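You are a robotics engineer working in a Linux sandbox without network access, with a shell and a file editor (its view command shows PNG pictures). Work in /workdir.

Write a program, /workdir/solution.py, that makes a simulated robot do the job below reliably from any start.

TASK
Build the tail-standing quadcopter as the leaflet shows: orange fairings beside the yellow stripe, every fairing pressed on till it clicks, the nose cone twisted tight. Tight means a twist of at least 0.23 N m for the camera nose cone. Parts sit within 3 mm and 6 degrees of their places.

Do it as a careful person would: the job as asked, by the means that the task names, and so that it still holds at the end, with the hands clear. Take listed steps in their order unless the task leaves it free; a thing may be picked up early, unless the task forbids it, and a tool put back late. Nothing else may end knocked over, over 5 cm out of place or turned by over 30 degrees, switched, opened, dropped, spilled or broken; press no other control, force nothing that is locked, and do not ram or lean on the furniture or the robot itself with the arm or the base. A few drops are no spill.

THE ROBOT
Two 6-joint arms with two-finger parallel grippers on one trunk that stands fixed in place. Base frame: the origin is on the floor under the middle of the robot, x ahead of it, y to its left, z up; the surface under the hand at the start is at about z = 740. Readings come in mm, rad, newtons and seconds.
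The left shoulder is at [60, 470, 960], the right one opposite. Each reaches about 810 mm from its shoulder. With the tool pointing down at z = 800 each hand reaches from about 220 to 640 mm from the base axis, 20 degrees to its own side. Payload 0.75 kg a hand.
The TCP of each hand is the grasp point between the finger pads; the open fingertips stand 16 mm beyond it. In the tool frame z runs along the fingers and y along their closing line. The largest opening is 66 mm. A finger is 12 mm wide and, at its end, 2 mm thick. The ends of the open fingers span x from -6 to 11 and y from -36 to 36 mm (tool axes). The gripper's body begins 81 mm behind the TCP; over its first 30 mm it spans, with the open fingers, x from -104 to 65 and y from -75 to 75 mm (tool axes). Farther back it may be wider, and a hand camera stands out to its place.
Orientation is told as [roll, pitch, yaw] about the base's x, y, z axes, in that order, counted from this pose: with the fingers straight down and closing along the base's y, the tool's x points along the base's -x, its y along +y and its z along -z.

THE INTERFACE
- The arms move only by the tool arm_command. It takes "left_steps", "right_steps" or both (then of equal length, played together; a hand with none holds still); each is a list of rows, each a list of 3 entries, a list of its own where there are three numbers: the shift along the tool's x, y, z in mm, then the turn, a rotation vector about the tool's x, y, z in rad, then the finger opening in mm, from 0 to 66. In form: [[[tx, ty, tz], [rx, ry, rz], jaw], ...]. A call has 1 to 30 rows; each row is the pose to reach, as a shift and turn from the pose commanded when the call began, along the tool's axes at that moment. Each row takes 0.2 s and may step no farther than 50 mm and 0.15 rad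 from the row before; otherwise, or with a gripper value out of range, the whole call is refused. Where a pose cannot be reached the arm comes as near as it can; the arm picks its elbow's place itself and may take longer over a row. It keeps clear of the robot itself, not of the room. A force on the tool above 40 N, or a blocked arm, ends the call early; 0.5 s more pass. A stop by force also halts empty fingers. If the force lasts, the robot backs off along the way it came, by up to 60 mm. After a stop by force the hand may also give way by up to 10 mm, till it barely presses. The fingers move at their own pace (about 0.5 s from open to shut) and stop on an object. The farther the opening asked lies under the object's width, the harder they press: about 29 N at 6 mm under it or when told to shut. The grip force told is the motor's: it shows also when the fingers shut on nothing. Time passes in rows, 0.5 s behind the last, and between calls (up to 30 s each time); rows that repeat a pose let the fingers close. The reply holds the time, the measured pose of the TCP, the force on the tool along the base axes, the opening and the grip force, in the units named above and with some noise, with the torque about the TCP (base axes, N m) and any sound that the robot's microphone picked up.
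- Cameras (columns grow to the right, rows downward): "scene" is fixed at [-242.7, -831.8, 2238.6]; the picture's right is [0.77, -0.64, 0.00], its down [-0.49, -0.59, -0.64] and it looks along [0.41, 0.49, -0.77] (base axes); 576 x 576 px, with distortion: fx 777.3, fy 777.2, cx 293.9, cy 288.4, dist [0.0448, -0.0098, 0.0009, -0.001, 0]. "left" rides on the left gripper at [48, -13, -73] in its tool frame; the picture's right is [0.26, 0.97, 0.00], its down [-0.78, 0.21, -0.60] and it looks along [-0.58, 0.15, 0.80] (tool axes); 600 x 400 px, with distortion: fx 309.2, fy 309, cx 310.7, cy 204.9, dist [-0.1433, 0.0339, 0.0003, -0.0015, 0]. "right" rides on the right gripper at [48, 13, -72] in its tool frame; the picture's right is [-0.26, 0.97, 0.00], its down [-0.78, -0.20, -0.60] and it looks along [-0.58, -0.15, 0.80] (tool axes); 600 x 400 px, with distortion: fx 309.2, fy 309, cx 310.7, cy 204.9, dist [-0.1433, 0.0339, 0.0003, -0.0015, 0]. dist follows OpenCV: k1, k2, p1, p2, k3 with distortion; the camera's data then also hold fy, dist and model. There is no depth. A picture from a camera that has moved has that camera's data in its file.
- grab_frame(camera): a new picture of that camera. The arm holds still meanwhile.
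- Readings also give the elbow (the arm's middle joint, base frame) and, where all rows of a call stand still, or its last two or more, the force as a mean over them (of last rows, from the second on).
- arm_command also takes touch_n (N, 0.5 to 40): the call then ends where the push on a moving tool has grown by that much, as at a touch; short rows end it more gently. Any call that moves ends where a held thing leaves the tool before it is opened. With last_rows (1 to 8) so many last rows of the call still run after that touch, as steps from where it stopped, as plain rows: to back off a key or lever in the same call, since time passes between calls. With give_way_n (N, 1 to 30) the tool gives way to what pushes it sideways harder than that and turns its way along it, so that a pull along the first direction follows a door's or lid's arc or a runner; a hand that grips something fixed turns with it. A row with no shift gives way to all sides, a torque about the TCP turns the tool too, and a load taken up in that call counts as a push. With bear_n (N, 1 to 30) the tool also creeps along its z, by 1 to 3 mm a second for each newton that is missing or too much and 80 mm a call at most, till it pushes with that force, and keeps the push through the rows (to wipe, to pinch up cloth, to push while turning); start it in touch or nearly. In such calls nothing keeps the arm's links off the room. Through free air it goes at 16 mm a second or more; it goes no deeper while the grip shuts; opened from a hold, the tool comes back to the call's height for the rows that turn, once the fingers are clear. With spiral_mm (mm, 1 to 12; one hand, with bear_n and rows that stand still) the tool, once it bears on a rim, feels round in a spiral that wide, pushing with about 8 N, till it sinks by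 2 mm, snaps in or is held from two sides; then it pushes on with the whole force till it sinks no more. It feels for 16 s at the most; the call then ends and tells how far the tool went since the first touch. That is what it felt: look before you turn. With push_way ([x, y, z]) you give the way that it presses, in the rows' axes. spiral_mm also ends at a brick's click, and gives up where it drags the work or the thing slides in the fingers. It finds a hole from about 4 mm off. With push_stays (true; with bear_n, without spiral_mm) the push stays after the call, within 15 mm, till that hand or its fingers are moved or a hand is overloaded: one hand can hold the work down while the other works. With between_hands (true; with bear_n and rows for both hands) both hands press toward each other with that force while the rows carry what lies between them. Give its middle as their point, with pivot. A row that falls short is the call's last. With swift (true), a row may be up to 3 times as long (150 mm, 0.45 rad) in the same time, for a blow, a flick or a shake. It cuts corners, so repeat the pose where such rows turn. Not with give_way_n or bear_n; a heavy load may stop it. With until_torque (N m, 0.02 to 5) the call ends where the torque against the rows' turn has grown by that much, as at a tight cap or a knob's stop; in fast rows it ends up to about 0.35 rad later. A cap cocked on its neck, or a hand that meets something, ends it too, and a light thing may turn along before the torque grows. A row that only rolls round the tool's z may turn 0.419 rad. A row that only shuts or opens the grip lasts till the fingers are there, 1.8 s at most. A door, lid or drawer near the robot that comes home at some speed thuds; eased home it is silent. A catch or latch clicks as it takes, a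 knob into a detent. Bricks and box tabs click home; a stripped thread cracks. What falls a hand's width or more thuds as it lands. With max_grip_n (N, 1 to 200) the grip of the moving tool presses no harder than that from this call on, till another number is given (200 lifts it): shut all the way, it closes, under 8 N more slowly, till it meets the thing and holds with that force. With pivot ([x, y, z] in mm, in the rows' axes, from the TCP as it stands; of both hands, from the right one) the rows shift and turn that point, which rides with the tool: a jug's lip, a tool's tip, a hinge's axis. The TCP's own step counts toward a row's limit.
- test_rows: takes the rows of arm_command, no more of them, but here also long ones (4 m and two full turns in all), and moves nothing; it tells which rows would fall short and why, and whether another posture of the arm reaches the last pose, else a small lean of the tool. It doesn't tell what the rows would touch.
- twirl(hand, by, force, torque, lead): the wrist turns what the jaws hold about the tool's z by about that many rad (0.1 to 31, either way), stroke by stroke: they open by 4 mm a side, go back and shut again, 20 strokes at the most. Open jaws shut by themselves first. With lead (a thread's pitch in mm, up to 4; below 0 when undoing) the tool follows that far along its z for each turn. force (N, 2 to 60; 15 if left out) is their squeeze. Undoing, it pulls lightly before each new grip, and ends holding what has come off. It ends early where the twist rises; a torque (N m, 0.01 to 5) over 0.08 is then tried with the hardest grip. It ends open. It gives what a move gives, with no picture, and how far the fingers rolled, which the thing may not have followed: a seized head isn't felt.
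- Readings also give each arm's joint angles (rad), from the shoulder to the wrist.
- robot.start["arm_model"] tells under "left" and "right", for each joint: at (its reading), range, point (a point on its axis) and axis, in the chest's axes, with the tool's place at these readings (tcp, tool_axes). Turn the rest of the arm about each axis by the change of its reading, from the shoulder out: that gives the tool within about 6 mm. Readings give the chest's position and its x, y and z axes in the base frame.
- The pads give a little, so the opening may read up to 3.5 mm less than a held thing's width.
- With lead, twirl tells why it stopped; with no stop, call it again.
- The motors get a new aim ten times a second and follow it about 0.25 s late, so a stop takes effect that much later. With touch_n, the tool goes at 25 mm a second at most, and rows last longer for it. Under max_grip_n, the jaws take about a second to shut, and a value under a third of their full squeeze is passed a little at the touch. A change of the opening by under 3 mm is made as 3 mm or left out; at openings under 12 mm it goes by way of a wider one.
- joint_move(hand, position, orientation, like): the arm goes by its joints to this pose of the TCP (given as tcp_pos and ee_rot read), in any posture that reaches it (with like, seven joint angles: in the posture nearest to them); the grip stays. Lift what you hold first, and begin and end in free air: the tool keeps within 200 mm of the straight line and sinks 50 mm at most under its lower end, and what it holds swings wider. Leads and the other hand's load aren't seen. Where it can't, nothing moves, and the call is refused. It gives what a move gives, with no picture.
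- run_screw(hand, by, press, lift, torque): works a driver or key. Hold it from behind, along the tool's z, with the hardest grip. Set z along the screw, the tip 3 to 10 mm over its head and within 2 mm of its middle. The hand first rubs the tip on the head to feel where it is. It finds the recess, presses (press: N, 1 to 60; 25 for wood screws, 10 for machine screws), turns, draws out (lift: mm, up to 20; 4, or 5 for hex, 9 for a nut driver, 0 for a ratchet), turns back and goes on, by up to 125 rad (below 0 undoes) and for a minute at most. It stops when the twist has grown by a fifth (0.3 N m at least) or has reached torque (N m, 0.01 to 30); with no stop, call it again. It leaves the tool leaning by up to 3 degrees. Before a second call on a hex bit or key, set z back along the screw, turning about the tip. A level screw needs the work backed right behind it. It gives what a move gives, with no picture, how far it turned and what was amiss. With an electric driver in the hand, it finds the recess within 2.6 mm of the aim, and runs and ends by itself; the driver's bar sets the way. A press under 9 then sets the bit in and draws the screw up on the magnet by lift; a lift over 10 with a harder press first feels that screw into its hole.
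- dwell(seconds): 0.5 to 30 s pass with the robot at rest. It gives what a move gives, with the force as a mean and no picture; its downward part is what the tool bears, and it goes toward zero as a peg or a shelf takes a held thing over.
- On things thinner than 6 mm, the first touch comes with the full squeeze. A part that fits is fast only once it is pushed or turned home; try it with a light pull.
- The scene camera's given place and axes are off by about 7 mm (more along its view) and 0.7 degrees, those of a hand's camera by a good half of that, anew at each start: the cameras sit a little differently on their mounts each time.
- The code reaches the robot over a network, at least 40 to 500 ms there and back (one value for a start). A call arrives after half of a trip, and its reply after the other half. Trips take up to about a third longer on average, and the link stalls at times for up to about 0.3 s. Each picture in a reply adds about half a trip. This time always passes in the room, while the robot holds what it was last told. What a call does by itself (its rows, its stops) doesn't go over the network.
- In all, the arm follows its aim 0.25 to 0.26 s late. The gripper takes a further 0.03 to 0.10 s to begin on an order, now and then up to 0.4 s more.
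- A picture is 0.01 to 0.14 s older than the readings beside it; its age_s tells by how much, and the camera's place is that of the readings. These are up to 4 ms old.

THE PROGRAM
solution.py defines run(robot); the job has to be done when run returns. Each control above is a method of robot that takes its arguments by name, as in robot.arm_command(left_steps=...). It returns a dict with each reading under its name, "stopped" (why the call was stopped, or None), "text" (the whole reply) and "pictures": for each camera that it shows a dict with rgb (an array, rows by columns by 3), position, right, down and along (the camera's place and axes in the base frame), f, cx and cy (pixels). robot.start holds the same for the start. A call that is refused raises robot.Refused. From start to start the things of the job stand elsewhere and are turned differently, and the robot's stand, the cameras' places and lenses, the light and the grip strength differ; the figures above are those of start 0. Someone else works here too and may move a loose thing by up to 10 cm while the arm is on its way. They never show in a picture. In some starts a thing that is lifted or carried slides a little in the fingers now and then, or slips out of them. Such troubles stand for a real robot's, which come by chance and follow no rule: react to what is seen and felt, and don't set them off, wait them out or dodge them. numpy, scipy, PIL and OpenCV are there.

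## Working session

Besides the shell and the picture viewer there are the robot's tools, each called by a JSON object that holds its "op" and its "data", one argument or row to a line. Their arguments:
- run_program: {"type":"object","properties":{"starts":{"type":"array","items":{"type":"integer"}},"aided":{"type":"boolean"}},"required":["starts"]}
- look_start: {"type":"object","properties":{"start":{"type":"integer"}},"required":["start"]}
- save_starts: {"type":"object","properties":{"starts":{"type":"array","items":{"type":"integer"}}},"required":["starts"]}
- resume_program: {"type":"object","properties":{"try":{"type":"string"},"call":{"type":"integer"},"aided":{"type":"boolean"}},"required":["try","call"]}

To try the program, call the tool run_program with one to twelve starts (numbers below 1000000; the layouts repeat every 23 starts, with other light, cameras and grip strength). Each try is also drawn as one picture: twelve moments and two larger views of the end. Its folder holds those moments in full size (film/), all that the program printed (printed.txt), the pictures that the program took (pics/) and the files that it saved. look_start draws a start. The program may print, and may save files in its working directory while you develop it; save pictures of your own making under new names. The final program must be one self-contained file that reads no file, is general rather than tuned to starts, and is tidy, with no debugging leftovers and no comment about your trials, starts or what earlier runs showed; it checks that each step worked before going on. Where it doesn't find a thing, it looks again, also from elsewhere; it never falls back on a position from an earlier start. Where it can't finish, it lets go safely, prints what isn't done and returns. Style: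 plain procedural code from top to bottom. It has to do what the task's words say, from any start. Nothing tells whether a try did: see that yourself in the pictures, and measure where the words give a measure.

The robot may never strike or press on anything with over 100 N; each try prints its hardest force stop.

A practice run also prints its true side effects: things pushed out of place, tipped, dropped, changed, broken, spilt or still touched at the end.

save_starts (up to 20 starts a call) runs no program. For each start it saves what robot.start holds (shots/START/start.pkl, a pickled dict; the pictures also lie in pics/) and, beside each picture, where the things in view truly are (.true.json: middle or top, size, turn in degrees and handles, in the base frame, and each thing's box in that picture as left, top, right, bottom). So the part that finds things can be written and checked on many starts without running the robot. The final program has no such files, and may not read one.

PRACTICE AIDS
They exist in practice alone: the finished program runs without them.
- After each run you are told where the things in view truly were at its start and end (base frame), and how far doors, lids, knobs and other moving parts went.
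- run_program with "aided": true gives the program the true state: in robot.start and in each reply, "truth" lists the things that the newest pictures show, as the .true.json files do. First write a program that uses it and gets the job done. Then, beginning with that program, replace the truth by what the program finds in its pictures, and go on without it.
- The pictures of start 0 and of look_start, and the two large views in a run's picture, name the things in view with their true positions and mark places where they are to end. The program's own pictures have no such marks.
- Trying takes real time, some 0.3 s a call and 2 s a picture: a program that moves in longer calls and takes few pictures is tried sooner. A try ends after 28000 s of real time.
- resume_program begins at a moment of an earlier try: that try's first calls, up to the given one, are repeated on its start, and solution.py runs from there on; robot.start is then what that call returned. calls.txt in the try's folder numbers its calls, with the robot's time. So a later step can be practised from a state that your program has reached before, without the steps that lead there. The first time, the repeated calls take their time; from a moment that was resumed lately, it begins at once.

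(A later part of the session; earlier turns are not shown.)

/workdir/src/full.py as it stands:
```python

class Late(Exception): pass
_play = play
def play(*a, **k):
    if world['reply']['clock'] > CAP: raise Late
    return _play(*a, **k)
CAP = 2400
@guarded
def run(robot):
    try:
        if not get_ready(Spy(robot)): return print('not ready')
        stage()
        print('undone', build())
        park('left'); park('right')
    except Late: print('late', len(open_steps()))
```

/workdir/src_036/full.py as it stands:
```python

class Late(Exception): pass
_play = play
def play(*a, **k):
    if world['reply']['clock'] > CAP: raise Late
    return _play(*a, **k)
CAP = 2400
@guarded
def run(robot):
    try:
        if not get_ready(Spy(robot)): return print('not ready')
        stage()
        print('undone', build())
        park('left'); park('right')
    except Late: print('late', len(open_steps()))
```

```bash
cd /workdir && ls && wc src/*.py && cat src/task.py
```

```text
__pycache__
c1.py
calib.py
cr.py
crop.py
dev.py
dv.py
ed.py
edit1.py
edit2.py
edit3.py
edit4.py
edit5.py
edit6.py
edit7.py
edit8.py
edit9.py
fitdims.py
g1.py
g2.py
g3.py
g4.py
h1.py
jig.pkl
jig2.pkl
jl.py
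jq.py
k1.pkl
k1.py
k1.txt
k2.py
k3.py
k4.py
k5.pkl
k5.py
k6.py
lint.py
m1.py
m2.py
m3.py
m4.py
m5.py
m6.py
m7.py
masks0.pkl
mk.sh
mont.py
nt.sh
ov.py
p1.py
p1a.txt
p1all.txt
p1b.txt
p2.py
p3.py
p4.py
p5.py
p6.py
p7.py
pics
q1.py
q10.py
q11.py
q12.py
q13.py
q14.py
q15.py
q16.py
q17.py
q18.py
q19.py
q2.py
q20.py
q21.py
q22.py
q3.py
q4.py
q5.py
q6.py
q7.py
q8.py
q9.py
r1.py
r2.py
r3.py
r4.py
r5.pkl
r5.py
runs
s1.py
s2.py
s3.py
s4.py
s5.py
shots
sl.py
solution.py
src
src_025
src_026
src_034
src_036
start0
t1.py
t2.py
t3.py
t30.py
t31.py
t4.py
t5.py
t6.py
t7.py
t7b.py
tr.py
v
v1.py
v2.py
v3.py
v4.py
v5.py
w1.py
w2.py
   258   1574  11817 src/arm.py
    84    550   4211 src/arm0.py
    96    565   4625 src/calib.py
    65    432   3799 src/dbg.py
    13    152   1068 src/e1.py
    21    188   1482 src/e10.py
    30    256   1882 src/e11.py
    28    217   1682 src/e12.py
    29    223   1823 src/e13.py
    27    230   1732 src/e14.py
    21    175   1254 src/e15.py
    43    337   2382 src/e16.py
    18    131   1028 src/e17.py
    20    180   1372 src/e18.py
    25    196   1491 src/e19.py
    40    441   2620 src/e2.py
    39    300   2163 src/e20.py
     5     17    261 src/e21.py
     9     27    348 src/e22.py
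     8     26    335 src/e23.py
    36    343   2384 src/e3.py
    18    106    828 src/e30.py
    39    274   2052 src/e31.py
    36    235   1808 src/e32.py
     9     62    429 src/e4.py
    36    218   1993 src/e40.py
    38    215   1960 src/e41.py
    54    401   3110 src/e8.py
    52    425   2980 src/e9.py
   263   1724  13164 src/find.py
    15     40    380 src/full.py
    74    555   3699 src/hand.py
     8     20    172 src/head.py
   130    802   5970 src/parts.py
   370   2606  19483 src/plan.py
   524   2711  22546 src/task.py
   370   2160  16064 src/vision.py
   340   2124  16864 src/watch.py
    37    259   1793 src/x_base.py
    41    331   2160 src/x_exp.py
    56    524   3219 src/x_kin.py
  3425  22352 170433 total


# ---------------------------------------------------------------- taking and fitting one part

def holding(hand):
    held = arms[hand]['held']
    return bool(held) and 0.6 * held['grasp']['width'] < arms[hand]['width'] < held['grasp']['width'] + 4


def slid_poses(view, shape, grip, others):
    """The few best fitting poses, in the tool's frame, that a part may have slid to between the fingers."""
    poses = [pose(TIP, Ry(tilt)) @ pose(-TIP) @ grip for tilt in np.arange(-1.5, 1.51, 0.05)]
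    return scan(view, shape, poses, np.array([(x, 0, z) for x in range(-18, 19) for z in range(-18, 19)]), others)


def regard_held(hand):
    """Measure how the held part sits in the fingers. Gives the picture."""
    view, thing, tool = look(hand), arms[hand]['held'], tool_pose(hand)
    shape, grip = KINDS[thing['kind']]['shape'], thing['grip']
    local = dict(view, T=inv(tool) @ view['T'])
    others = [(body, inv(tool) @ T) for body, T in bodies_but(thing)]
    spread = spread_about(TIP, grip, [1.5, 0.6, 1.5, 0.015, 0.05, 0.015])
    best = match([local], shape, grip, spread, others, (9, 7, 5, 4, 3, 2, 1.5))
    if best['share'] < 0.85 * thing['clear']:
        slid = [match([local], shape, start, spread, others, (6, 4, 3, 2, 1.5)) for start in slid_poses(local, shape, grip, others)]
        best = max([best] + [fit for fit in slid if fit['count'] > 1.2 * best['count'] + 10], key=lambda fit: fit['count'] * fit['share'])
    note('held', thing['kind'], gap(inv(grip) @ best['T'], pose()), best['share'], best['count'])
    if best['share'] > 0.3:
        thing.update(grip=best['T'], T=tool @ best['T'], clear=best['share'])
    return view


def withdraw(hand):
    start = tool_pose(hand)
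    for _ in range(2):
        if glide(hand, backed(start, LOOK_BACK), 15.0):
            break


def let_go(hand, opening):
    """Open the fingers and draw them back."""
    relax(hand)
    arms[hand]['held'] = None
    set_jaw(hand, opening)
    withdraw(hand)


def give_up_lost(hand):
    """The part has left the fingers: get clear and look for it."""
    thing, spot = arms[hand]['held'], tool_pose(hand)[:3, 3]
    note('LOST', thing['kind'], spot)
    let_go(hand, thing['grasp']['openings'][1])
    forget(thing)
    observe(look(hand))
    seek(thing['kind'], spot)


def sighted(hand, thing):
    """Take a picture of the thing that the hand is about to grip. Tells whether it was measured in it."""
    view = look(hand)
    thing['clarity'] = 0.0
    if thing['seat'] is None or thing['seat'][0] == 'stand':
        observe(view)
    if thing['seat'] and remeasure(view, thing) is False and not thing['done']:
        forget(thing)
    if not is_known(thing) or thing.get('view') is not view:
        return False
    if thing['seat'] is None:
        reconsider(view, thing)
    if thing['kind'] == 'cone' and not thing['done'] and not is_lying(thing['T']):
        face_cone(view, thing)
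    return True


def grasp_pose(thing, grasp):
    return (levelled(thing['T']) if thing['seat'] else thing['T']) @ grasp['T']


def approach(hand, thing, grasp, opening):
    """Bring the open fingers around a part, looking at it twice on the way. Tells whether they got there."""
    planned = thing['T']
    q = joints_for(hand, backed(grasp_pose(thing, grasp), LOOK_BACK), 603.0)
    arms[hand]['jaw'] = 66.0
    if q is None or not (take_turn(hand) and travel(hand, q)):
        return False
    for distance in (40, 0):
        if not (sighted(hand, thing) or (distance == 0 and is_known(thing))):
            note('not sighted', thing['kind'])
            break
        goal, moved = grasp_pose(thing, grasp), gap(thing['T'], planned)
        cost = station_cost(hand, goal, 8, opening, grasp['width'], surroundings(thing), slack=1.5)
        if np.linalg.norm(moved[:3]) > 25 or np.linalg.norm(moved[3:]) > 0.35 or cost == np.inf:
            note('replan', thing['kind'], moved, cost)
            break
        arms[hand]['jaw'] = opening
        if not glide(hand, backed(goal, distance) if distance else raised(goal, 5)):
            break
        if not distance and hover(hand, goal, TIP, lambda miss, k: np.abs(miss).max() < 1.1 + 0.2 * k, 5, 5.0):
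            return True
    withdraw(hand)
    return False


def squeezed(grip, kind, point):
    """A part's pose in the tool's frame after the shutting fingers have centred it and squared its flat faces."""
    if kind in ('wing', 'battery'):
        face = grip[:3, np.abs(grip[1, :2]).argmax()]
        grip = pose(TIP, turn(np.cross(face * np.sign(face[1]), [0, 1, 0]))) @ pose(-TIP) @ grip
    return pose((0, -apply(grip, point)[1], 0)) @ grip


def pick(move):
    """Grip a part and lift it clear. Tells whether it is held."""
    hand, thing, grasp = move['hand'], move['thing'], move['grasp']
    depth = depth_of(thing)
    if not approach(hand, thing, grasp, move['opening']):
        return False
    grip = squeezed(inv(tool_pose(hand)) @ thing['T'], thing['kind'], grasp['point'])
    set_jaw(hand, 0)
    note('gripped', thing['kind'], hand, arms[hand]['width'], world['reply'][hand + '_grasp_force'])
    if abs(arms[hand]['width'] - grasp['width']) > 4:
        let_go(hand, move['opening'])
        observe(look(hand))
        return False
    thing.update(grasp=grasp, grip=grip, seat=('hand', hand), clear=0.7, done=False)
    arms[hand]['held'] = thing
    glide(hand, raised(tool_pose(hand), depth + 22), 5.0)
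    if holding(hand):
        regard_held(hand)
    return holding(hand)


def tool_for(hand, seat, spin, height):
    """The tool pose that puts the held part at a height above its place in a seat, turned about its own axis by spin."""
    return raised(seat_pose(seat) @ pose(R=Rz(spin)), height) @ inv(arms[hand]['held']['grip'])


def foot_of(hand):
    thing = arms[hand]['held']
    return apply(tool_pose(hand) @ thing['grip'], FEET[thing['kind']])


def foot_offset(hand, seat):
    """From the place of the held part's foot in the seat to where it is."""
    return foot_of(hand) - apply(seat_pose(seat), FEET[arms[hand]['held']['kind']])


def regard_seat(hand, seat):
    """Measure the held part and, in the same picture, what it is to go into. Gives the picture."""
    view = regard_held(hand)
    if seat[0] in ('slot', 'bay', 'nose'):
        remeasure_fuselage(view)
    elif seat[0] in BEARERS:
        remeasure(view, bearer_of(seat))
    else:
        observe(view)
    return view


def station_for(hand, seat, solids):
    """Cost, turn and opening for placing the held part as it now sits in the fingers."""
    thing, (rim, _, free) = arms[hand]['held'], SEATS[seat[0]]
    grasp = dict(thing['grasp'], T=inv(thing['grip']))
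    return best_station(hand, thing['kind'], raised(seat_pose(seat), free), grasp, rim - free + 6, solids, 0.3, 0.7)


def placeable(hand, seat, spin, opening):
    thing, (rim, _, free) = arms[hand]['held'], SEATS[seat[0]]
    solids = surroundings(thing)
    if seat[0] == 'table' and gaps(balls_in(KINDS[thing['kind']]['shape'], seat_pose(seat)), solids).min() < 10:
        return False
    return station_cost(hand, tool_for(hand, seat, spin, free), rim - free + 3, opening, arms[hand]['width'], solids, slack=2.0) < np.inf


def come_over(hand, seat):
    """Carry the held part to where the camera sees it over a seat. Gives the turn and the opening for placing it, or None."""
    for _ in range(3):
        cost, spin, opening = station_for(hand, seat, surroundings(arms[hand]['held']))
        if cost == np.inf:
            note('no station')
            return None
        q = joints_for(hand, within_reach(hand, backed(tool_for(hand, seat, spin, CLEAR_HEIGHTS[seat[0]]), 42)), 603.0)
        if q is None or not travel(hand, q) or not holding(hand):
            return None
        regard_seat(hand, seat)
        if not seat_exists(seat):
            return None
        if placeable(hand, seat, spin, opening):
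            return spin, opening
        note('not placeable')
    return None


def rise_clear(hand, seat):
    """Lift the held part straight up, as far as it is lower than where it may be moved sideways over a seat."""
    lack = CLEAR_HEIGHTS[seat[0]] - foot_offset(hand, seat)[2]
    return lack < 0 or glide(hand, raised(tool_pose(hand), lack), 4.0)


def descend(hand, seat, height, step):
    """Lower the held part step by step to a height above its place. Gives how far it lags if it is held up, else 0."""
    expected = foot_offset(hand, seat)[2]
    while foot_offset(hand, seat)[2] > height + 0.7:
        depth = min(step, foot_offset(hand, seat)[2] - height + 1)
        expected -= depth
        if not ease(hand, (0, 0, -depth)):
            break
        if foot_offset(hand, seat)[2] - expected > 4.5:
            return foot_offset(hand, seat)[2] - expected
    return 0.0


def lined_up(miss, tries):
    """Whether a foot that hovers over a seat is well aimed at it, has dipped into it already, or is held up above it."""
    return miss[2] < -5 or (np.hypot(*miss[:2]) < 0.45 + 0.06 * tries and miss[2] < 3) or (miss[2] > 6 and tries > 0)


def enter(hand, seat, spin, opening):
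    """Bring the held part's foot into the mouth of a seat, trying around if it lands on the rim. Tells whether it is in.

    A fairing all but touches the wing's tip, so it comes down a little farther out."""
    thing = arms[hand]['held']
    rim, inside, _ = SEATS[seat[0]]
    outward, rise = (3.5, 6.0) if seat[0] == 'cap' else (0.0, 10.0)
    shy = pose(outward * unit((seat_pose(seat) - world['fuselage'])[:3, 3] * [1, 1, 0]))
    spot, high = 0, True
    world['entered'].add(seat)
    for _ in range(10):
        if high and not (rise_clear(hand, seat) and glide(hand, shy @ tool_for(hand, seat, spin, CLEAR_HEIGHTS[seat[0]]))):
            return False
        aside = 0.5 * np.sqrt(spot) * np.array([np.cos(2.4 * spot), np.sin(2.4 * spot), 0])
        goal = pose(aside) @ tool_for(hand, seat, spin, rim + 3)
        if glide(hand, raised(shy @ goal if high else goal, rise - 1)):
            if hover(hand, goal, apply(thing['grip'], FEET[thing['kind']]), lined_up, 8, rise):
                descend(hand, seat, inside - 1, 8.0)
        if not holding(hand):
            return False
        regard_seat(hand, seat)
        if not seat_exists(seat):
            return False
        miss = foot_offset(hand, seat)
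        note('probe', seat, spot, miss @ seat_pose(seat)[:3, :3], world['reply'][hand + '_wrist_force'])
        if miss[2] < inside and np.hypot(*miss[:2]) < (5 if seat[0] in ('ring', 'stand') else 3):
            return True
        spot, high = spot + (np.hypot(*(miss - aside)[:2]) < 0.9), miss[2] > rim + 6
        glide(hand, raised(tool_pose(hand), max(rim + 4 - miss[2], 3)), 4.0)
        if not placeable(hand, seat, spin, opening):
            note('not placeable')
            break
    return False


def centre_ring(hand, seat):
    """A wing has play in its slot, and a motor passes between the jig's posts only with the ring brought to their middle.

    A ring that is far out catches beside a post, so the motor draws it across on a rising way."""
    across = world['jig'][:3, :3] @ Rz(world['stripe'] + DIAGONALS[seat[1]])[:, 1]

    def way_to_middle():
        return (world['jig'][:3, 3] - foot_of(hand)) @ across * across

    for _ in range(6):
        off = np.linalg.norm(way_to_middle())
        note('ring off', -way_to_middle() @ across, foot_offset(hand, seat)[2])
        if off < 1.3 or foot_offset(hand, seat)[2] > SEATS['ring'][0] - 1:
            break
        if off < 3.2:
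            ease(hand, way_to_middle())
        else:
            for height, share in ((12, 0), (19, 1), (13, 1)):
                glide(hand, pose(share * way_to_middle() + [0, 0, height - foot_offset(hand, seat)[2]]) @ tool_pose(hand), 2.0)
                note('   drawn', -way_to_middle() @ across, foot_offset(hand, seat)[2])
        regard_held(hand)
    wing = bearer_of(seat)
    wing['T'] = turned(wing['T'], bearing(apply(inv(wing['T']), foot_of(hand))))


def lead_down(hand, seat, opening):
    """Lead the part on down, a wing or the battery as far as the fingers have good room. Tells whether it may be let go."""
    arm, free = arms[hand], SEATS[seat[0]][2]
    solids, home = surroundings(arm['held']), raised(tool_pose(hand), -foot_offset(hand, seat)[2])
    height = free
    if seat[0] in ('slot', 'bay'):
        limit = station_cost(hand, raised(home, free), 0, opening, arm['width'], solids) + 0.5
        while height > 4 and station_cost(hand, raised(home, height - 8), 0, opening, arm['width'], solids) < limit:
            height -= 4
    for _ in range(3):
        if seat[0] == 'ring':
            centre_ring(hand, seat)
        lag = descend(hand, seat, height, 12.0)
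        if foot_offset(hand, seat)[2] < free + 2.5:
            return True
        note('held up', foot_offset(hand, seat), lag)
        if not (lag and holding(hand) and ease(hand, (0, 0, lag))):
            break
    return False


def has_snapped():
    return 'snap' in world['heard'] or 'click' in world['heard']


def press(hand):
    """Push the held fairing down, ever harder, till it is heard to snap on. Tells whether it did."""
    base, point = arms[hand]['aim'].copy(), arms[hand]['held']['grip'][:3, 3]
    for force in (12, 18, 23, 28, 32):
        if has_snapped() or not bear(hand, force, point, base):
            break
        note('press', force, world['heard'][:30], world['reply'][hand + '_wrist_force'])
    relax(hand)
    return has_snapped()


def insert(hand, seat, spin, opening):
    """Bring the held part as far into a seat as the hand is to take it, starting afresh if it sticks. Tells whether it is there."""
    for _ in range(3):
        if not enter(hand, seat, spin, opening):
            break
        if lead_down(hand, seat, opening) and (seat[0] != 'cap' or press(hand)):
            return True
        if not (holding(hand) and rise_clear(hand, seat)):
            break
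        regard_seat(hand, seat)
        if not (seat_exists(seat) and placeable(hand, seat, spin, opening)):
            break
    return False


def set_down(hand, seat, spin, opening):
    """Stand or lay the held part on the table and look how it came to rest."""
    thing = arms[hand]['held']
    if not (glide(hand, tool_for(hand, seat, spin, 15)) and glide(hand, tool_for(hand, seat, spin, 4), 3.0)
            and ease(hand, (0, 0, -foot_offset(hand, seat)[2] - 2))):
        return False
    thing.update(T=tool_pose(hand) @ thing['grip'] @ pose(R=Rz(-spin)), seat=None)
    thing['T'] = flattened(thing)
    let_go(hand, opening)
    observe(look(hand))
    return True


def fit_in(hand, seat, spin, opening):
    """Put the held part into a seat, let go and check that it is home."""
    thing = arms[hand]['held']
    world['heard'] = ''
    if not insert(hand, seat, spin, opening):
        if holding(hand) and seat_exists(seat):
            rise_clear(hand, seat)
        return False
    note('release', seat, foot_offset(hand, seat))
    thing.update(T=raised(seat_pose(seat) @ pose(R=Rz(spin)), 3 * (seat[0] == 'nose')), seat=seat)
    let_go(hand, opening)
    view = inspect(hand, thing, look(hand))
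    if view and thing['kind'] == 'cone':
        find_lens(view, thing)
    thing['done'] = seat[0] == 'cap' or is_home(thing)
    if view is None and seat[0] != 'cap':
        forget(thing)
        seek(thing['kind'], seat_pose(seat)[:3, 3])
    note('fitted', seat, view is not None, thing['done'], gap(thing['T'], seat_pose(seat)))
    return True


def place(hand, seat):
    """Carry the held part to a seat and leave it there. Tells whether it was let go."""
    station = come_over(hand, seat)
    return station is not None and (set_down if seat[0] == 'table' else fit_in)(hand, seat, *station)


def set_aside(hand):
    """Put the held part in the nearest free place: upright or, failing that, as it hangs in the fingers."""
    thing, tool = arms[hand]['held'], tool_pose(hand)
    solids, best = surroundings(thing), (np.inf, None)
    for rest in (None, resting(KINDS[thing['kind']]['shape'], (tool @ thing['grip'])[2, :3])):
        for stop, cost in stopovers(thing['kind'], rest, solids):
            cost += np.linalg.norm((seat_pose(stop) - tool)[:3, 3]) / 300
            if cost < best[0]:
                best = min(best, (cost + station_for(hand, stop, solids)[0], stop), key=lambda entry: entry[0])
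        if best[1]:
            note('set aside', best[1], best[0])
            place(hand, best[1])
            return


def carry_out(move):
    """Make one move. Whatever goes wrong, the hand ends empty and the list of things is up to date."""
    hand, thing = move['hand'], move['thing']
    note('MOVE', thing['kind'], hand, move['seat'], move['cost'], np.degrees(np.arccos(-move['grasp']['T'][2, 2])), thing['T'][:3, 3])
    if not (pick(move) and place(hand, move['seat'])):
        thing['misses'].append(move['hold'])
    for _ in range(3):
        if holding(hand):
            set_aside(hand)
    if arms[hand]['held']:
        give_up_lost(hand)


# ---------------------------------------------------------------- twisting the nose cone

TIGHT_TWIST, SURE_TWIST, THREAD_DROP, CONE_WIDTH = 0.45, 0.72, 2.0, 54.5


def plan_stroke(cone):
    """The hand, first grasp and length of the best clockwise stroke that the cone can be given."""
    solids, step, best = surroundings(cone), np.pi / 36, (-np.inf, None)
    for hand, lean in itertools.product(HANDS, (33, 40, 46, 52)):
        start = bearing(cone['T'][:3, 3] - arms[hand]['shoulder']) - bearing(cone['T'][:3, 0]) + 14 * step
        grasps = pinch((0, 0, 19), start - np.arange(29) * step, [lean], CONE_WIDTH, (66, 66))
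        costs = [station_cost(hand, grasp_pose(cone, grasp), 10, 66, CONE_WIDTH, solids) for grasp in grasps]
        for first, count in itertools.product(range(17), range(4, 13)):
            worth = 0.5 * count - max(costs[first:first + count + 1])
            if worth > best[0]:
                best = worth, (hand, grasps[first], count * step)
    return best[1]


def stroke(hand, cone, length):
    """Shut the fingers on the cone and turn it clockwise till it resists. Gives the greatest twist that was felt."""
    set_jaw(hand, 0)
    start, axis, twist = tool_pose(hand), cone['T'][:3, 3], 0.0
    angles = np.arange(0.04, length, 0.04)
    path = [joints_for(hand, pose(axis - [0, 0, THREAD_DROP * angle], Rz(-angle)) @ pose(-axis) @ start, 604.5) for angle in angles]
    aims = aims_for(hand, list(itertools.takewhile(lambda q: q is not None, path)), arms[hand]['q'])
    while aims and twist < SURE_TWIST and abs(arms[hand]['width'] - CONE_WIDTH) < 4:
        count = 1 if twist > TIGHT_TWIST else 2
        if not play(hand, aims[:count], hold=2):
            break
        aims, twist = aims[count:], max(twist, world['reply'][hand + '_moment'][2])
        note('twist', np.degrees(gap(tool_pose(hand), start)[5]), world['reply'][hand + '_moment'][2], world['heard'][:30])
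    cone['T'] = turned(cone['T'], gap(tool_pose(hand), start)[5])
    let_go(hand, 66)
    return twist


def tighten(cone):
    """Twist the cone stroke by stroke till it stops against a twist well over the one that is asked. Tells whether it did."""
    for _ in range(8):
        plan = plan_stroke(cone)
        if plan is None:
            return False
        hand, grasp, length = plan
        if approach(hand, cone, grasp, 66):
            before = cone['T']
            twist = stroke(hand, cone, length)
            if inspect(hand, cone, look(hand)) is None:
                return False
            note('stroke', hand, twist, np.degrees(bearing((inv(world['fuselage']) @ cone['T'])[:3, 0])), cone['T'][2, 3] - world['jig'][2, 3])
            if twist > SURE_TWIST or (twist > TIGHT_TWIST and abs(gap(cone['T'], before)[5]) < 0.1):
                return True
    return False


# ---------------------------------------------------------------- the job

MOST_MISSES = 8


def daring(plan, *things):
    """The move that a plan gives with the usual room around the hand or, failing that, with less."""
    for slack in (0.0, 1.2, 2.4, 4.0):
        world['slack'] = slack
        move = plan(*things)
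        if move:
            return move
    world['slack'] = 0.0
    return None


def make_room():
    """Before anything is built, set the parts in the open that the quadcopter would shut in."""
    for _ in range(8):
        world['slack'] = 0.0
        thing = shut_in_part()
        move = thing and daring(plan_clearing, thing)
        if not move:
            return
        carry_out(move)


def open_steps():
    return [(kind, seat) for kind, seat in steps() if not (thing_at(*seat) and thing_at(*seat)['done'])]


def plan_filling(things, seat):
    kind = things[0]['kind']
    placing = placings(kind, seat, holds_for(kind, 'standing'), surroundings(thing_at(*seat)), 0.3)
    return placing and (plan_move(things, seat, placing) or plan_clearing(things[0]))


def plan_step(kind, seat):
    """The next move toward filling a seat, or None. Parts that have fallen over are stood up first."""
    for thing in loose_parts():
        move = is_lying(thing['T']) and len(thing['misses']) < MOST_MISSES and daring(plan_clearing, thing)
        if move:
            return move
    filled_seats = [earlier for _, earlier in steps()[:steps().index((kind, seat))]]
    spare = [thing for thing in things_of(kind) if thing['seat'] not in filled_seats and not is_lying(thing['T'])]
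    spare = [thing for thing in spare if thing['seat'] == seat] or spare
    spare = [thing for thing in spare if len(thing['misses']) < MOST_MISSES]
    near = [thing for thing in loose_parts() if np.linalg.norm((thing['T'] - seat_pose(seat))[:2, 3]) < 150]
    return spare and (daring(plan_filling, spare, seat) or cheapest_move(map(plan_clearing, near)))


def advance(kind, seat):
    """Make one move toward filling a seat. Tells whether there is hope for it."""
    move = plan_step(kind, seat)
    if move:
        carry_out(move)
        return True
    lacking = missing(kind)
    seek(kind, world['jig'][:3, 3])
    return missing(kind) < lacking


def build():
    """Do the leaflet's steps in their order. Gives a list of what isn't done."""
    make_room()
    for _ in range(70):
        if not (open_steps() and advance(*open_steps()[0])):
            break
        stage()
    if open_steps():
        return ['%s in %s %d' % (kind, *seat) for kind, seat in open_steps()]
    return [] if tighten(thing_at('nose', 0)) else ['twisting the nose cone tight']
```

```bash
cd /workdir && cat src/watch.py && cat full.py dbg.py mk.sh
```

```text
# ---------------------------------------------------------------- keeping track of things

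def rest_of(thing):
    return max(KINDS[thing['kind']]['rests'], key=lambda rest: rest[2, :3] @ thing['T'][2, :3])


def flattened(thing):
    """A thing's pose, put back on the table's level."""
    level = levelled(thing['T'] @ inv(rest_of(thing)))
    level[2, 3] = world['jig'][2, 3]
    return level @ rest_of(thing)


def motors_on_stand():
    return [thing for thing in things_of('motor') if thing['seat'] and thing['seat'][0] == 'stand']


def fits(fit):
    return fit['share'] > 0.3 and fit['colour'] > 0.4 and fit['share'] + fit['colour'] > 1.05


def measure_loose(view, thing, others):
    """The best fit of a thing on the table at or near its known pose; lettering and shadows make for false fits nearby."""
    kind, shape, T = thing['kind'], KINDS[thing['kind']]['shape'], flattened(thing)
    fit = measure(view, kind, T, others)
    if fit['share'] > 0.7 or sharpness(view, T) < 0.7 or kind == 'leaflet':
        return fit
    spins = np.arange(-0.4, 0.41, 0.05) if kind in ('battery', 'wing') or is_lying(T) else [0]
    shifts = np.array(list(itertools.product(range(-12, 13), range(-12, 13), (-1.2, 0, 1.2))))
    starts = scan(view, shape, [turned(T, spin, middle_of(shape)) for spin in spins], shifts, others)
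    return max([fit] + [measure(view, kind, start, others, 1.5, 0.04) for start in starts], key=evidence)


def recheck(view, thing):
    """Measure a thing on the table anew if the picture is clear enough for that, and forget it if it isn't there."""
    kind, others = thing['kind'], bodies_but(thing)
    pixels, shown = showing(view, KINDS[kind]['shape'], thing['T'], others)
    if shown < (0.6 if kind == 'leaflet' else 0.3) or sharpness(view, thing['T']) < 0.3:
        return
    clear = clarity(view, thing['T'], shown)
    gone = shown > 0.5 and colour_share(view, kind, pixels) < 0.2
    if clear > 0.6 * min(thing['clarity'], 1.0):
        fit = measure_loose(view, thing, others)
        note('recheck', kind, gap(fit['T'], thing['T'])[[0, 1, 2, 5]], clear, fit['share'], fit['colour'], shown)
        gone = not fits(fit) and (gone or (clear > 0.3 and (shown > 0.6 or fit['colour'] < 0.3)))
        if fits(fit):
            thing.update(T=fit['T'], view=view, fit=fit, clarity=clear)
            for motor in motors_on_stand() if kind == 'stand' else ():
                motor['T'] = seat_pose(motor['seat'])
    if gone:
        note('gone', kind, thing['T'][:3, 3], clear)
        forget(thing, *(motors_on_stand() if kind == 'stand' else ()))


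def reconsider(view, thing):
    """A thing whose edges fit poorly may have fallen over, and a fallen fairing is much like a standing one:
    take the pose that fits clearly better, if there is one."""
    doubtful = thing['fit']['share'] < 0.6 or KINDS[thing['kind']]['shape'] is FAIRING
    fit = best_guess(view, thing['kind'], bodies_but(thing)) if doubtful else None
    if fit and np.linalg.norm((fit['T'] - thing['T'])[:2, 3]) < 90 and evidence(fit) > 1.25 * evidence(thing['fit']) + 10:
        note('reconsidered', thing['kind'], gap(fit['T'], thing['T']))
        thing.update(T=fit['T'], fit=fit)


def facing(eye, T):
    """How squarely the lens of a cone at T is seen from a place."""
    lens = T @ LENS
    return unit(eye - lens[:3, 3]) @ lens[:3, 2]


def lens_roughness(view, T, others):
    """The mean contrast in the picture where the lens of a cone at T would be, or nan where it can't be seen face on."""
    lens = T @ LENS
    points = apply(lens, [(r * np.cos(a), r * np.sin(a), 0.3) for r in (2, 4, 6) for a in np.arange(12) * np.pi / 6])
    pixels = pixels_of(view, points)
    seen = in_picture(view, pixels) & ~hidden(points, view['T'][:3, 3], others)
    if facing(view['T'][:3, 3], T) < 0.62 or seen.mean() < 0.8:
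        return np.nan
    step = max(1.0, 0.7 * sharpness(view, lens))
    left, right, up, down = (sample(view['tone'], pixels[None, seen] + step * np.array(way)).mean(2) for way in ((-1, 0), (1, 0), (0, -1), (0, 1)))
    return np.median(np.hypot(right - left, down - up))


def face_cone(view, cone):
    """Only its lens, the one rough spot on the smooth dome, tells how the cone is turned. Tells whether it was seen face on."""
    others = bodies_but(cone)
    poses = [turned(cone['T'], angle) for angle in np.arange(60) * np.pi / 30]
    rough = np.array([lens_roughness(view, T, others) for T in poses])
    seen = np.isfinite(rough).sum() > 7 and np.nanmax(rough) > 3.5 * np.nanmin(rough)
    if seen or np.isfinite(rough[0]):
        starts = (np.nanargmax(rough) + np.arange(-6, 7)) % 60 if seen else np.flatnonzero(np.isnan(rough))[::2]
        starts = [k for k in starts if not rough[k] < 0.6 * np.nanmax(rough)]
        cone['T'] = max((measure(view, 'cone', poses[k], others, 0.5, 0.1) for k in starts), key=evidence)['T']
    note('lens', seen, np.degrees(bearing(cone['T'][:3, 0])), facing(view['T'][:3, 3], cone['T']))
    return seen and facing(view['T'][:3, 3], cone['T']) > 0.8


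def measure_seated(view, kind, seat, T, others):
    """The best fit of a part in a seat: near T, swung as far as a wing's play allows, or as high as it may have stuck."""
    shift, spin = dict(slot=(0.5, 0.025), bay=(0.6, 0.02), nose=(0.8, 0.2), stand=(2.0, 0)).get(seat[0], (1.5, 0))
    best = measure(view, kind, T, others, shift, spin, 1.0)
    for swing in np.arange(-0.09, 0.1, 0.03) if seat[0] == 'slot' else ():
        fit = measure(view, kind, turned(seat_pose(seat), swing), others, shift, spin, 1.0)
        if fit['count'] > 1.1 * best['count'] + 3:
            best = fit
    for height in np.arange(4, SEATS[seat[0]][0] + 2, 4) if best['share'] < 0.6 else ():
        fit = measure(view, kind, raised(seat_pose(seat), height), others, shift, spin, 2.0)
        if fit['share'] > best['share'] + 0.15 and fit['count'] > best['count']:
            best = fit
    note('seated', kind, seat, gap(best['T'], seat_pose(seat))[[0, 1, 2, 5]], best['share'], best['colour'], best['shown'])
    return best


def least_shown(kind):
    """How much of a seated part must show for it to be judged; motors and the battery are mostly sunk in their seats."""
    return dict(motor=0.15, battery=0.12).get(kind, 0.3)


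def is_home(thing):
    off = gap(thing['T'], seat_pose(thing['seat']))
    return off[2] < 4.5 and abs(off[5]) < 0.07 if thing['kind'] == 'cone' else off[2] < 2


def remeasure(view, thing):
    """Measure a seated part anew. Tells whether it is there, or gives None if the picture can't tell."""
    others = bodies_but(thing)
    if showing(view, KINDS[thing['kind']]['shape'], thing['T'], others)[1] < least_shown(thing['kind']):
        return None
    fit = measure_seated(view, thing['kind'], thing['seat'], thing['T'], others)
    there = fit['share'] > 0.38 and (fits(fit) or fit['share'] > 0.6)
    if there:
        thing.update(T=fit['T'], view=view)
    return there


def remeasure_fuselage(view):
    """The fuselage has a little play in the jig, so its place is taken anew from every close picture."""
    guess = nudged(world['fuselage'], 0.3 * gap(world['jig'] @ pose(R=Rz(world['stripe'])), world['fuselage']))
    top = np.eye(6)
    top[:3, 3:] = np.cross([0, 0, FUSELAGE_TOP], np.eye(3)).T
    spread = top @ np.diag([0.5, 0.5, 0.25, 0.001, 0.001, 0.01]) ** 2 @ top.T
    fit = match([view], FUSELAGE, guess, spread, bodies_but(), (4, 3, 2, 1.5))
    note('fuselage', apply(fit['T'], [0, 0, FUSELAGE_TOP]) - apply(world['jig'], [0, 0, FUSELAGE_TOP]), fit['share'], fit['count'])
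    if fit['share'] > 0.5 and fit['count'] > 60:
        world['fuselage'] = fit['T']


def discover_seated(view, kind, seat):
    """Add the part that the picture shows in a seat that was thought to be empty, if there is one."""
    T, others = seat_pose(seat), bodies_but()
    if sharpness(view, T) > 0.8 and showing(view, KINDS[kind]['shape'], T, others)[1] > 1.6 * least_shown(kind):
        fit = measure_seated(view, kind, seat, T, others)
        if fit['share'] > 0.45 and (kind == 'motor' or fit['colour'] > 0.7):
            thing = add_thing(kind, fit['T'], seat)
            thing['done'] = seat[0] in ('slot', 'ring', 'bay') and is_home(thing)


def observe(view):
    """Bring the list of things up to date with a picture."""
    for thing in sorted(world['things'], key=lambda thing: -sharpness(view, thing['T'])):
        if thing['seat'] is None and (view['camera'] in HANDS or thing['clarity'] < 0.3):
            recheck(view, thing)
    for kind in list(KINDS)[1:]:
        for seat in vacant_seats(kind):
            if missing(kind) and (seat[0] == 'stand' or seat in world['entered']):
                discover_seated(view, kind, seat)
        while missing(kind) and discover(view, kind):
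            pass


def take_turn(hand):
    """Get the other arm out of the way."""
    return park(other(hand))


def outlooks(point, distance, hands, shape=None, T=None, others=()):
    """Postures from which a hand's camera sees a point, or the body around it: the easy and unhindered ones first."""
    solids, found = surroundings(), []
    for hand in hands:
        outward = bearing(point - arms[hand]['shoulder'])
        for swing, dip in itertools.product((0, -0.45, 0.45, -0.9, 0.9), (1.05, 0.85, 0.65, 0.45)):
            tool = viewpoint(hand, point, outward + swing, dip, distance)
            q = joints_for(hand, tool, 598.0)
            if q is not None and tool[2, 3] > world['jig'][2, 3] + 90:
                points = point[None] if shape is None else apply(T, shape['stuffing'][::5])
                blocked = hidden(points, (tool @ camera_mount(hand))[:3, 3], bodies_but() if shape is None else others).mean()
                cost = strain(q) + 3 * crowding(hand, q, 66, solids) + 5 * blocked + (dip - 0.85) ** 2 + 0.3 * swing ** 2
                if cost < np.inf:
                    found.append((cost + 1.0 * (hand != hands[0]), hand, q))
    return [entry[1:] for entry in sorted(found, key=lambda entry: entry[0])]


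def look_from(hand, q):
    """A picture from this posture with the fingers out of the way, or None."""
    if not arms[hand]['held']:
        arms[hand]['jaw'] = 66.0
    return look(hand) if take_turn(hand) and travel(hand, q) else None


def nearest_hands(point):
    return sorted(HANDS, key=lambda hand: np.linalg.norm(point - arms[hand]['shoulder']))


def look_over(point, distance=330.0, choice=0):
    """Look at a place on the table with the nearer hand, and note what is there."""
    found = outlooks(np.array([point[0], point[1], world['jig'][2, 3] + 20]), distance, nearest_hands(np.r_[point[:2], 0]))
    view = look_from(*found[choice % len(found)]) if found else None
    if view:
        observe(view)


def hints(kind):
    """Places at which the scene camera, with both arms out of the way, shows something like a thing of this kind."""
    if not (park('left') and park('right')):
        return []
    view, places = look('scene'), []
    observe(view)
    for _, T in search(view, kind, KINDS[kind]['rests'], bodies_but()) if missing(kind) else ():
        place = apply(T, middle_of(KINDS[kind]['shape']))
        if all(np.linalg.norm(place - known) > 70 for known in places):
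            places.append(place)
    return places[:3]


def seek(kind, near):
    """Look for the missing things of a kind: near a place, where the scene camera hints at them, and then all over the table."""
    places = sorted(itertools.product((350, 530, 700), range(-450, 451, 180)), key=lambda place: np.linalg.norm(near[:2] - place))
    if missing(kind):
        look_over(near, 250.0)
    hinted = hints(kind) if missing(kind) else []
    stops = [(place, 230.0, choice) for choice in (0, 5) for place in hinted] + [(near, 230.0, 5)]
    for stop in stops + [(place, 330.0, 0) for place in places] + [(place, 240.0, 6) for place in places]:
        if missing(kind):
            look_over(*stop)


def inspect(hand, thing, view):
    """The picture in which a seated part is found: this one or, if it leaves doubt, one from a better place. Else None."""
    if remeasure(view, thing):
        return view
    shape = KINDS[thing['kind']]['shape']
    middle = apply(thing['T'], middle_of(shape))
    for hand, q in outlooks(middle, 180.0, (hand, other(hand)), shape, thing['T'], bodies_but(thing))[:7:3]:
        view = look_from(hand, q)
        if view and remeasure(view, thing):
            return view
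    return None


def find_lens(view, cone):
    """Look at the seated cone from further sides till its lens is seen face on."""
    if face_cone(view, cone):
        return
    found = outlooks(apply(cone['T'], middle_of(CONE)), 190.0, HANDS, CONE, cone['T'], bodies_but(cone))
    for _ in range(min(3, len(found))):
        square = [facing((tool_at(hand, q) @ camera_mount(hand))[:3, 3], cone['T']) for hand, q in found]
        view = look_from(*found.pop(np.argmax(np.minimum(square, 0.88))))
        if view and remeasure(view, cone) and face_cone(view, cone):
            return


# ---------------------------------------------------------------- getting ready

def find_jig():
    """The jig as the scene camera shows it, with both arms out of the way."""
    for _ in range(3):
        view = look('scene')
        for score, T in search(view, 'jig', KINDS['jig']['rests'], [])[:2]:
            fit = max((measure(view, 'jig', T @ pose(R=Rz(yaw)), (), 5.0, 0.1) for yaw in np.arange(-3, 4) * np.pi / 14),
                      key=lambda fit: fit['count'])
            note('scene jig', fit['T'][:3, 3], bearing(fit['T'][:3, 0]), score, fit['share'])
            if score > 0.4 and fit['share'] > 0.35:
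                world['first_jig'] = world['jig'] = pose([*fit['T'][:2, 3], TABLE_HEIGHT], levelled(fit['T'])[:3, :3])
                world['spread'] = np.diag(np.r_[ARM_ERRORS, ARM_ERRORS, 15, 15, 3, 0.06] ** 2)
                observe(view)
                return True
    return False


def stripe_votes(view):
    """For each quarter turn of the fuselage, how well the picture shows the yellow stripe where it would then be."""
    votes = []
    for k in range(4):
        points = apply(world['jig'] @ pose(R=Rz(k * QUARTER_TURN)), [(-28.5, y, z) for y in (-3, 3) for z in range(76, 123, 5)])
        pixels = pixels_of(view, points)
        seen = pixels[in_picture(view, pixels) & ~hidden(points, view['T'][:3, 3], [(JIG, world['jig'])], 0.4)].round().astype(int)
        votes.append((2 * tints(view)['yellow'][seen[:, 1], seen[:, 0]] - 1).sum())
    return np.array(votes)


def learn_arm(hand):
    """Look at the jig from the postures that tell most about this arm's errors. Gives the votes for the stripe, or None."""
    tried, votes = [], []
    solids = surroundings()
    while len(votes) < 8 and len(tried) < 14:
        target = world['jig'][:3, 3] + [0, 0, 100]
        outward, best = bearing(target - arms[hand]['shoulder']), (-np.inf,)
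        choices = ((-0.8, -0.4, 0, 0.4, 0.8), (0.45, 0.7, 0.95), (190, 240), (-1.2, -0.6, 0, 0.6, 1.2))
        for choice in itertools.product(*choices if votes else ((0, -0.3, 0.3), (0.7, 0.9), (240, 290), (0,))):
            tool = viewpoint(hand, target, outward + choice[0], *choice[1:])
            q = joints_for(hand, tool, 595.0)
            if q is not None and choice not in tried and q[4] > 0.25 and tool[2, 3] > target[2] + 75:
                gain = np.linalg.slogdet(jig_spread(hand, q))[1] if votes else 0
                if gain > best[0] and gaps(balls_of(hand, q, 66), solids).min() > 25:
                    best = gain, choice, q
        if len(best) == 1:
            break
        tried.append(best[1])
        view = look_from(hand, best[2])
        if view and sight_jig(view):
            votes.append(stripe_votes(view))
    return np.sum(votes, 0) if len(votes) >= 5 else None


def get_ready(robot):
    """Find the jig, learn both arms' errors on it, and find the parts. Tells whether the work can begin."""
    begin(robot)
    for hand in HANDS:
        arms[hand]['rest'] = rest_posture(hand, np.array(robot.start['pictures']['scene']['position']))
        drive(hand, [arms[hand]['q'] - [0, 0.15, 0, 0, 0, 0], arms[hand]['rest']])
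    if not find_jig():
        return False
    votes = np.zeros(4)
    for hand in HANDS[::-1]:
        seen = learn_arm(hand)
        if seen is None:
            return False
        votes += seen
        side = np.sign(arms[hand]['shoulder'][1])
        for x, y in ((600, 130), (430, 200), (560, 350)):
            look_over((x, side * y))
    note('stripe', votes)
    world['stripe'] = votes.argmax() * QUARTER_TURN
    world['fuselage'] = world['jig'] @ pose(R=Rz(world['stripe']))
    world['ready'] = True
    for kind in list(KINDS)[1:]:
        seek(kind, (things_of('stand')[0]['T'] if kind == 'motor' and things_of('stand') else world['jig'])[:3, 3])
    return True
#!/bin/bash
cd /workdir/src; cat head.py vision.py parts.py arm.py calib.py hand.py find.py plan.py watch.py task.py "$@" > ../solution.py; python3 -m py_compile ../solution.pycat: full.py: No such file or directory
cat: dbg.py: No such file or directory
```

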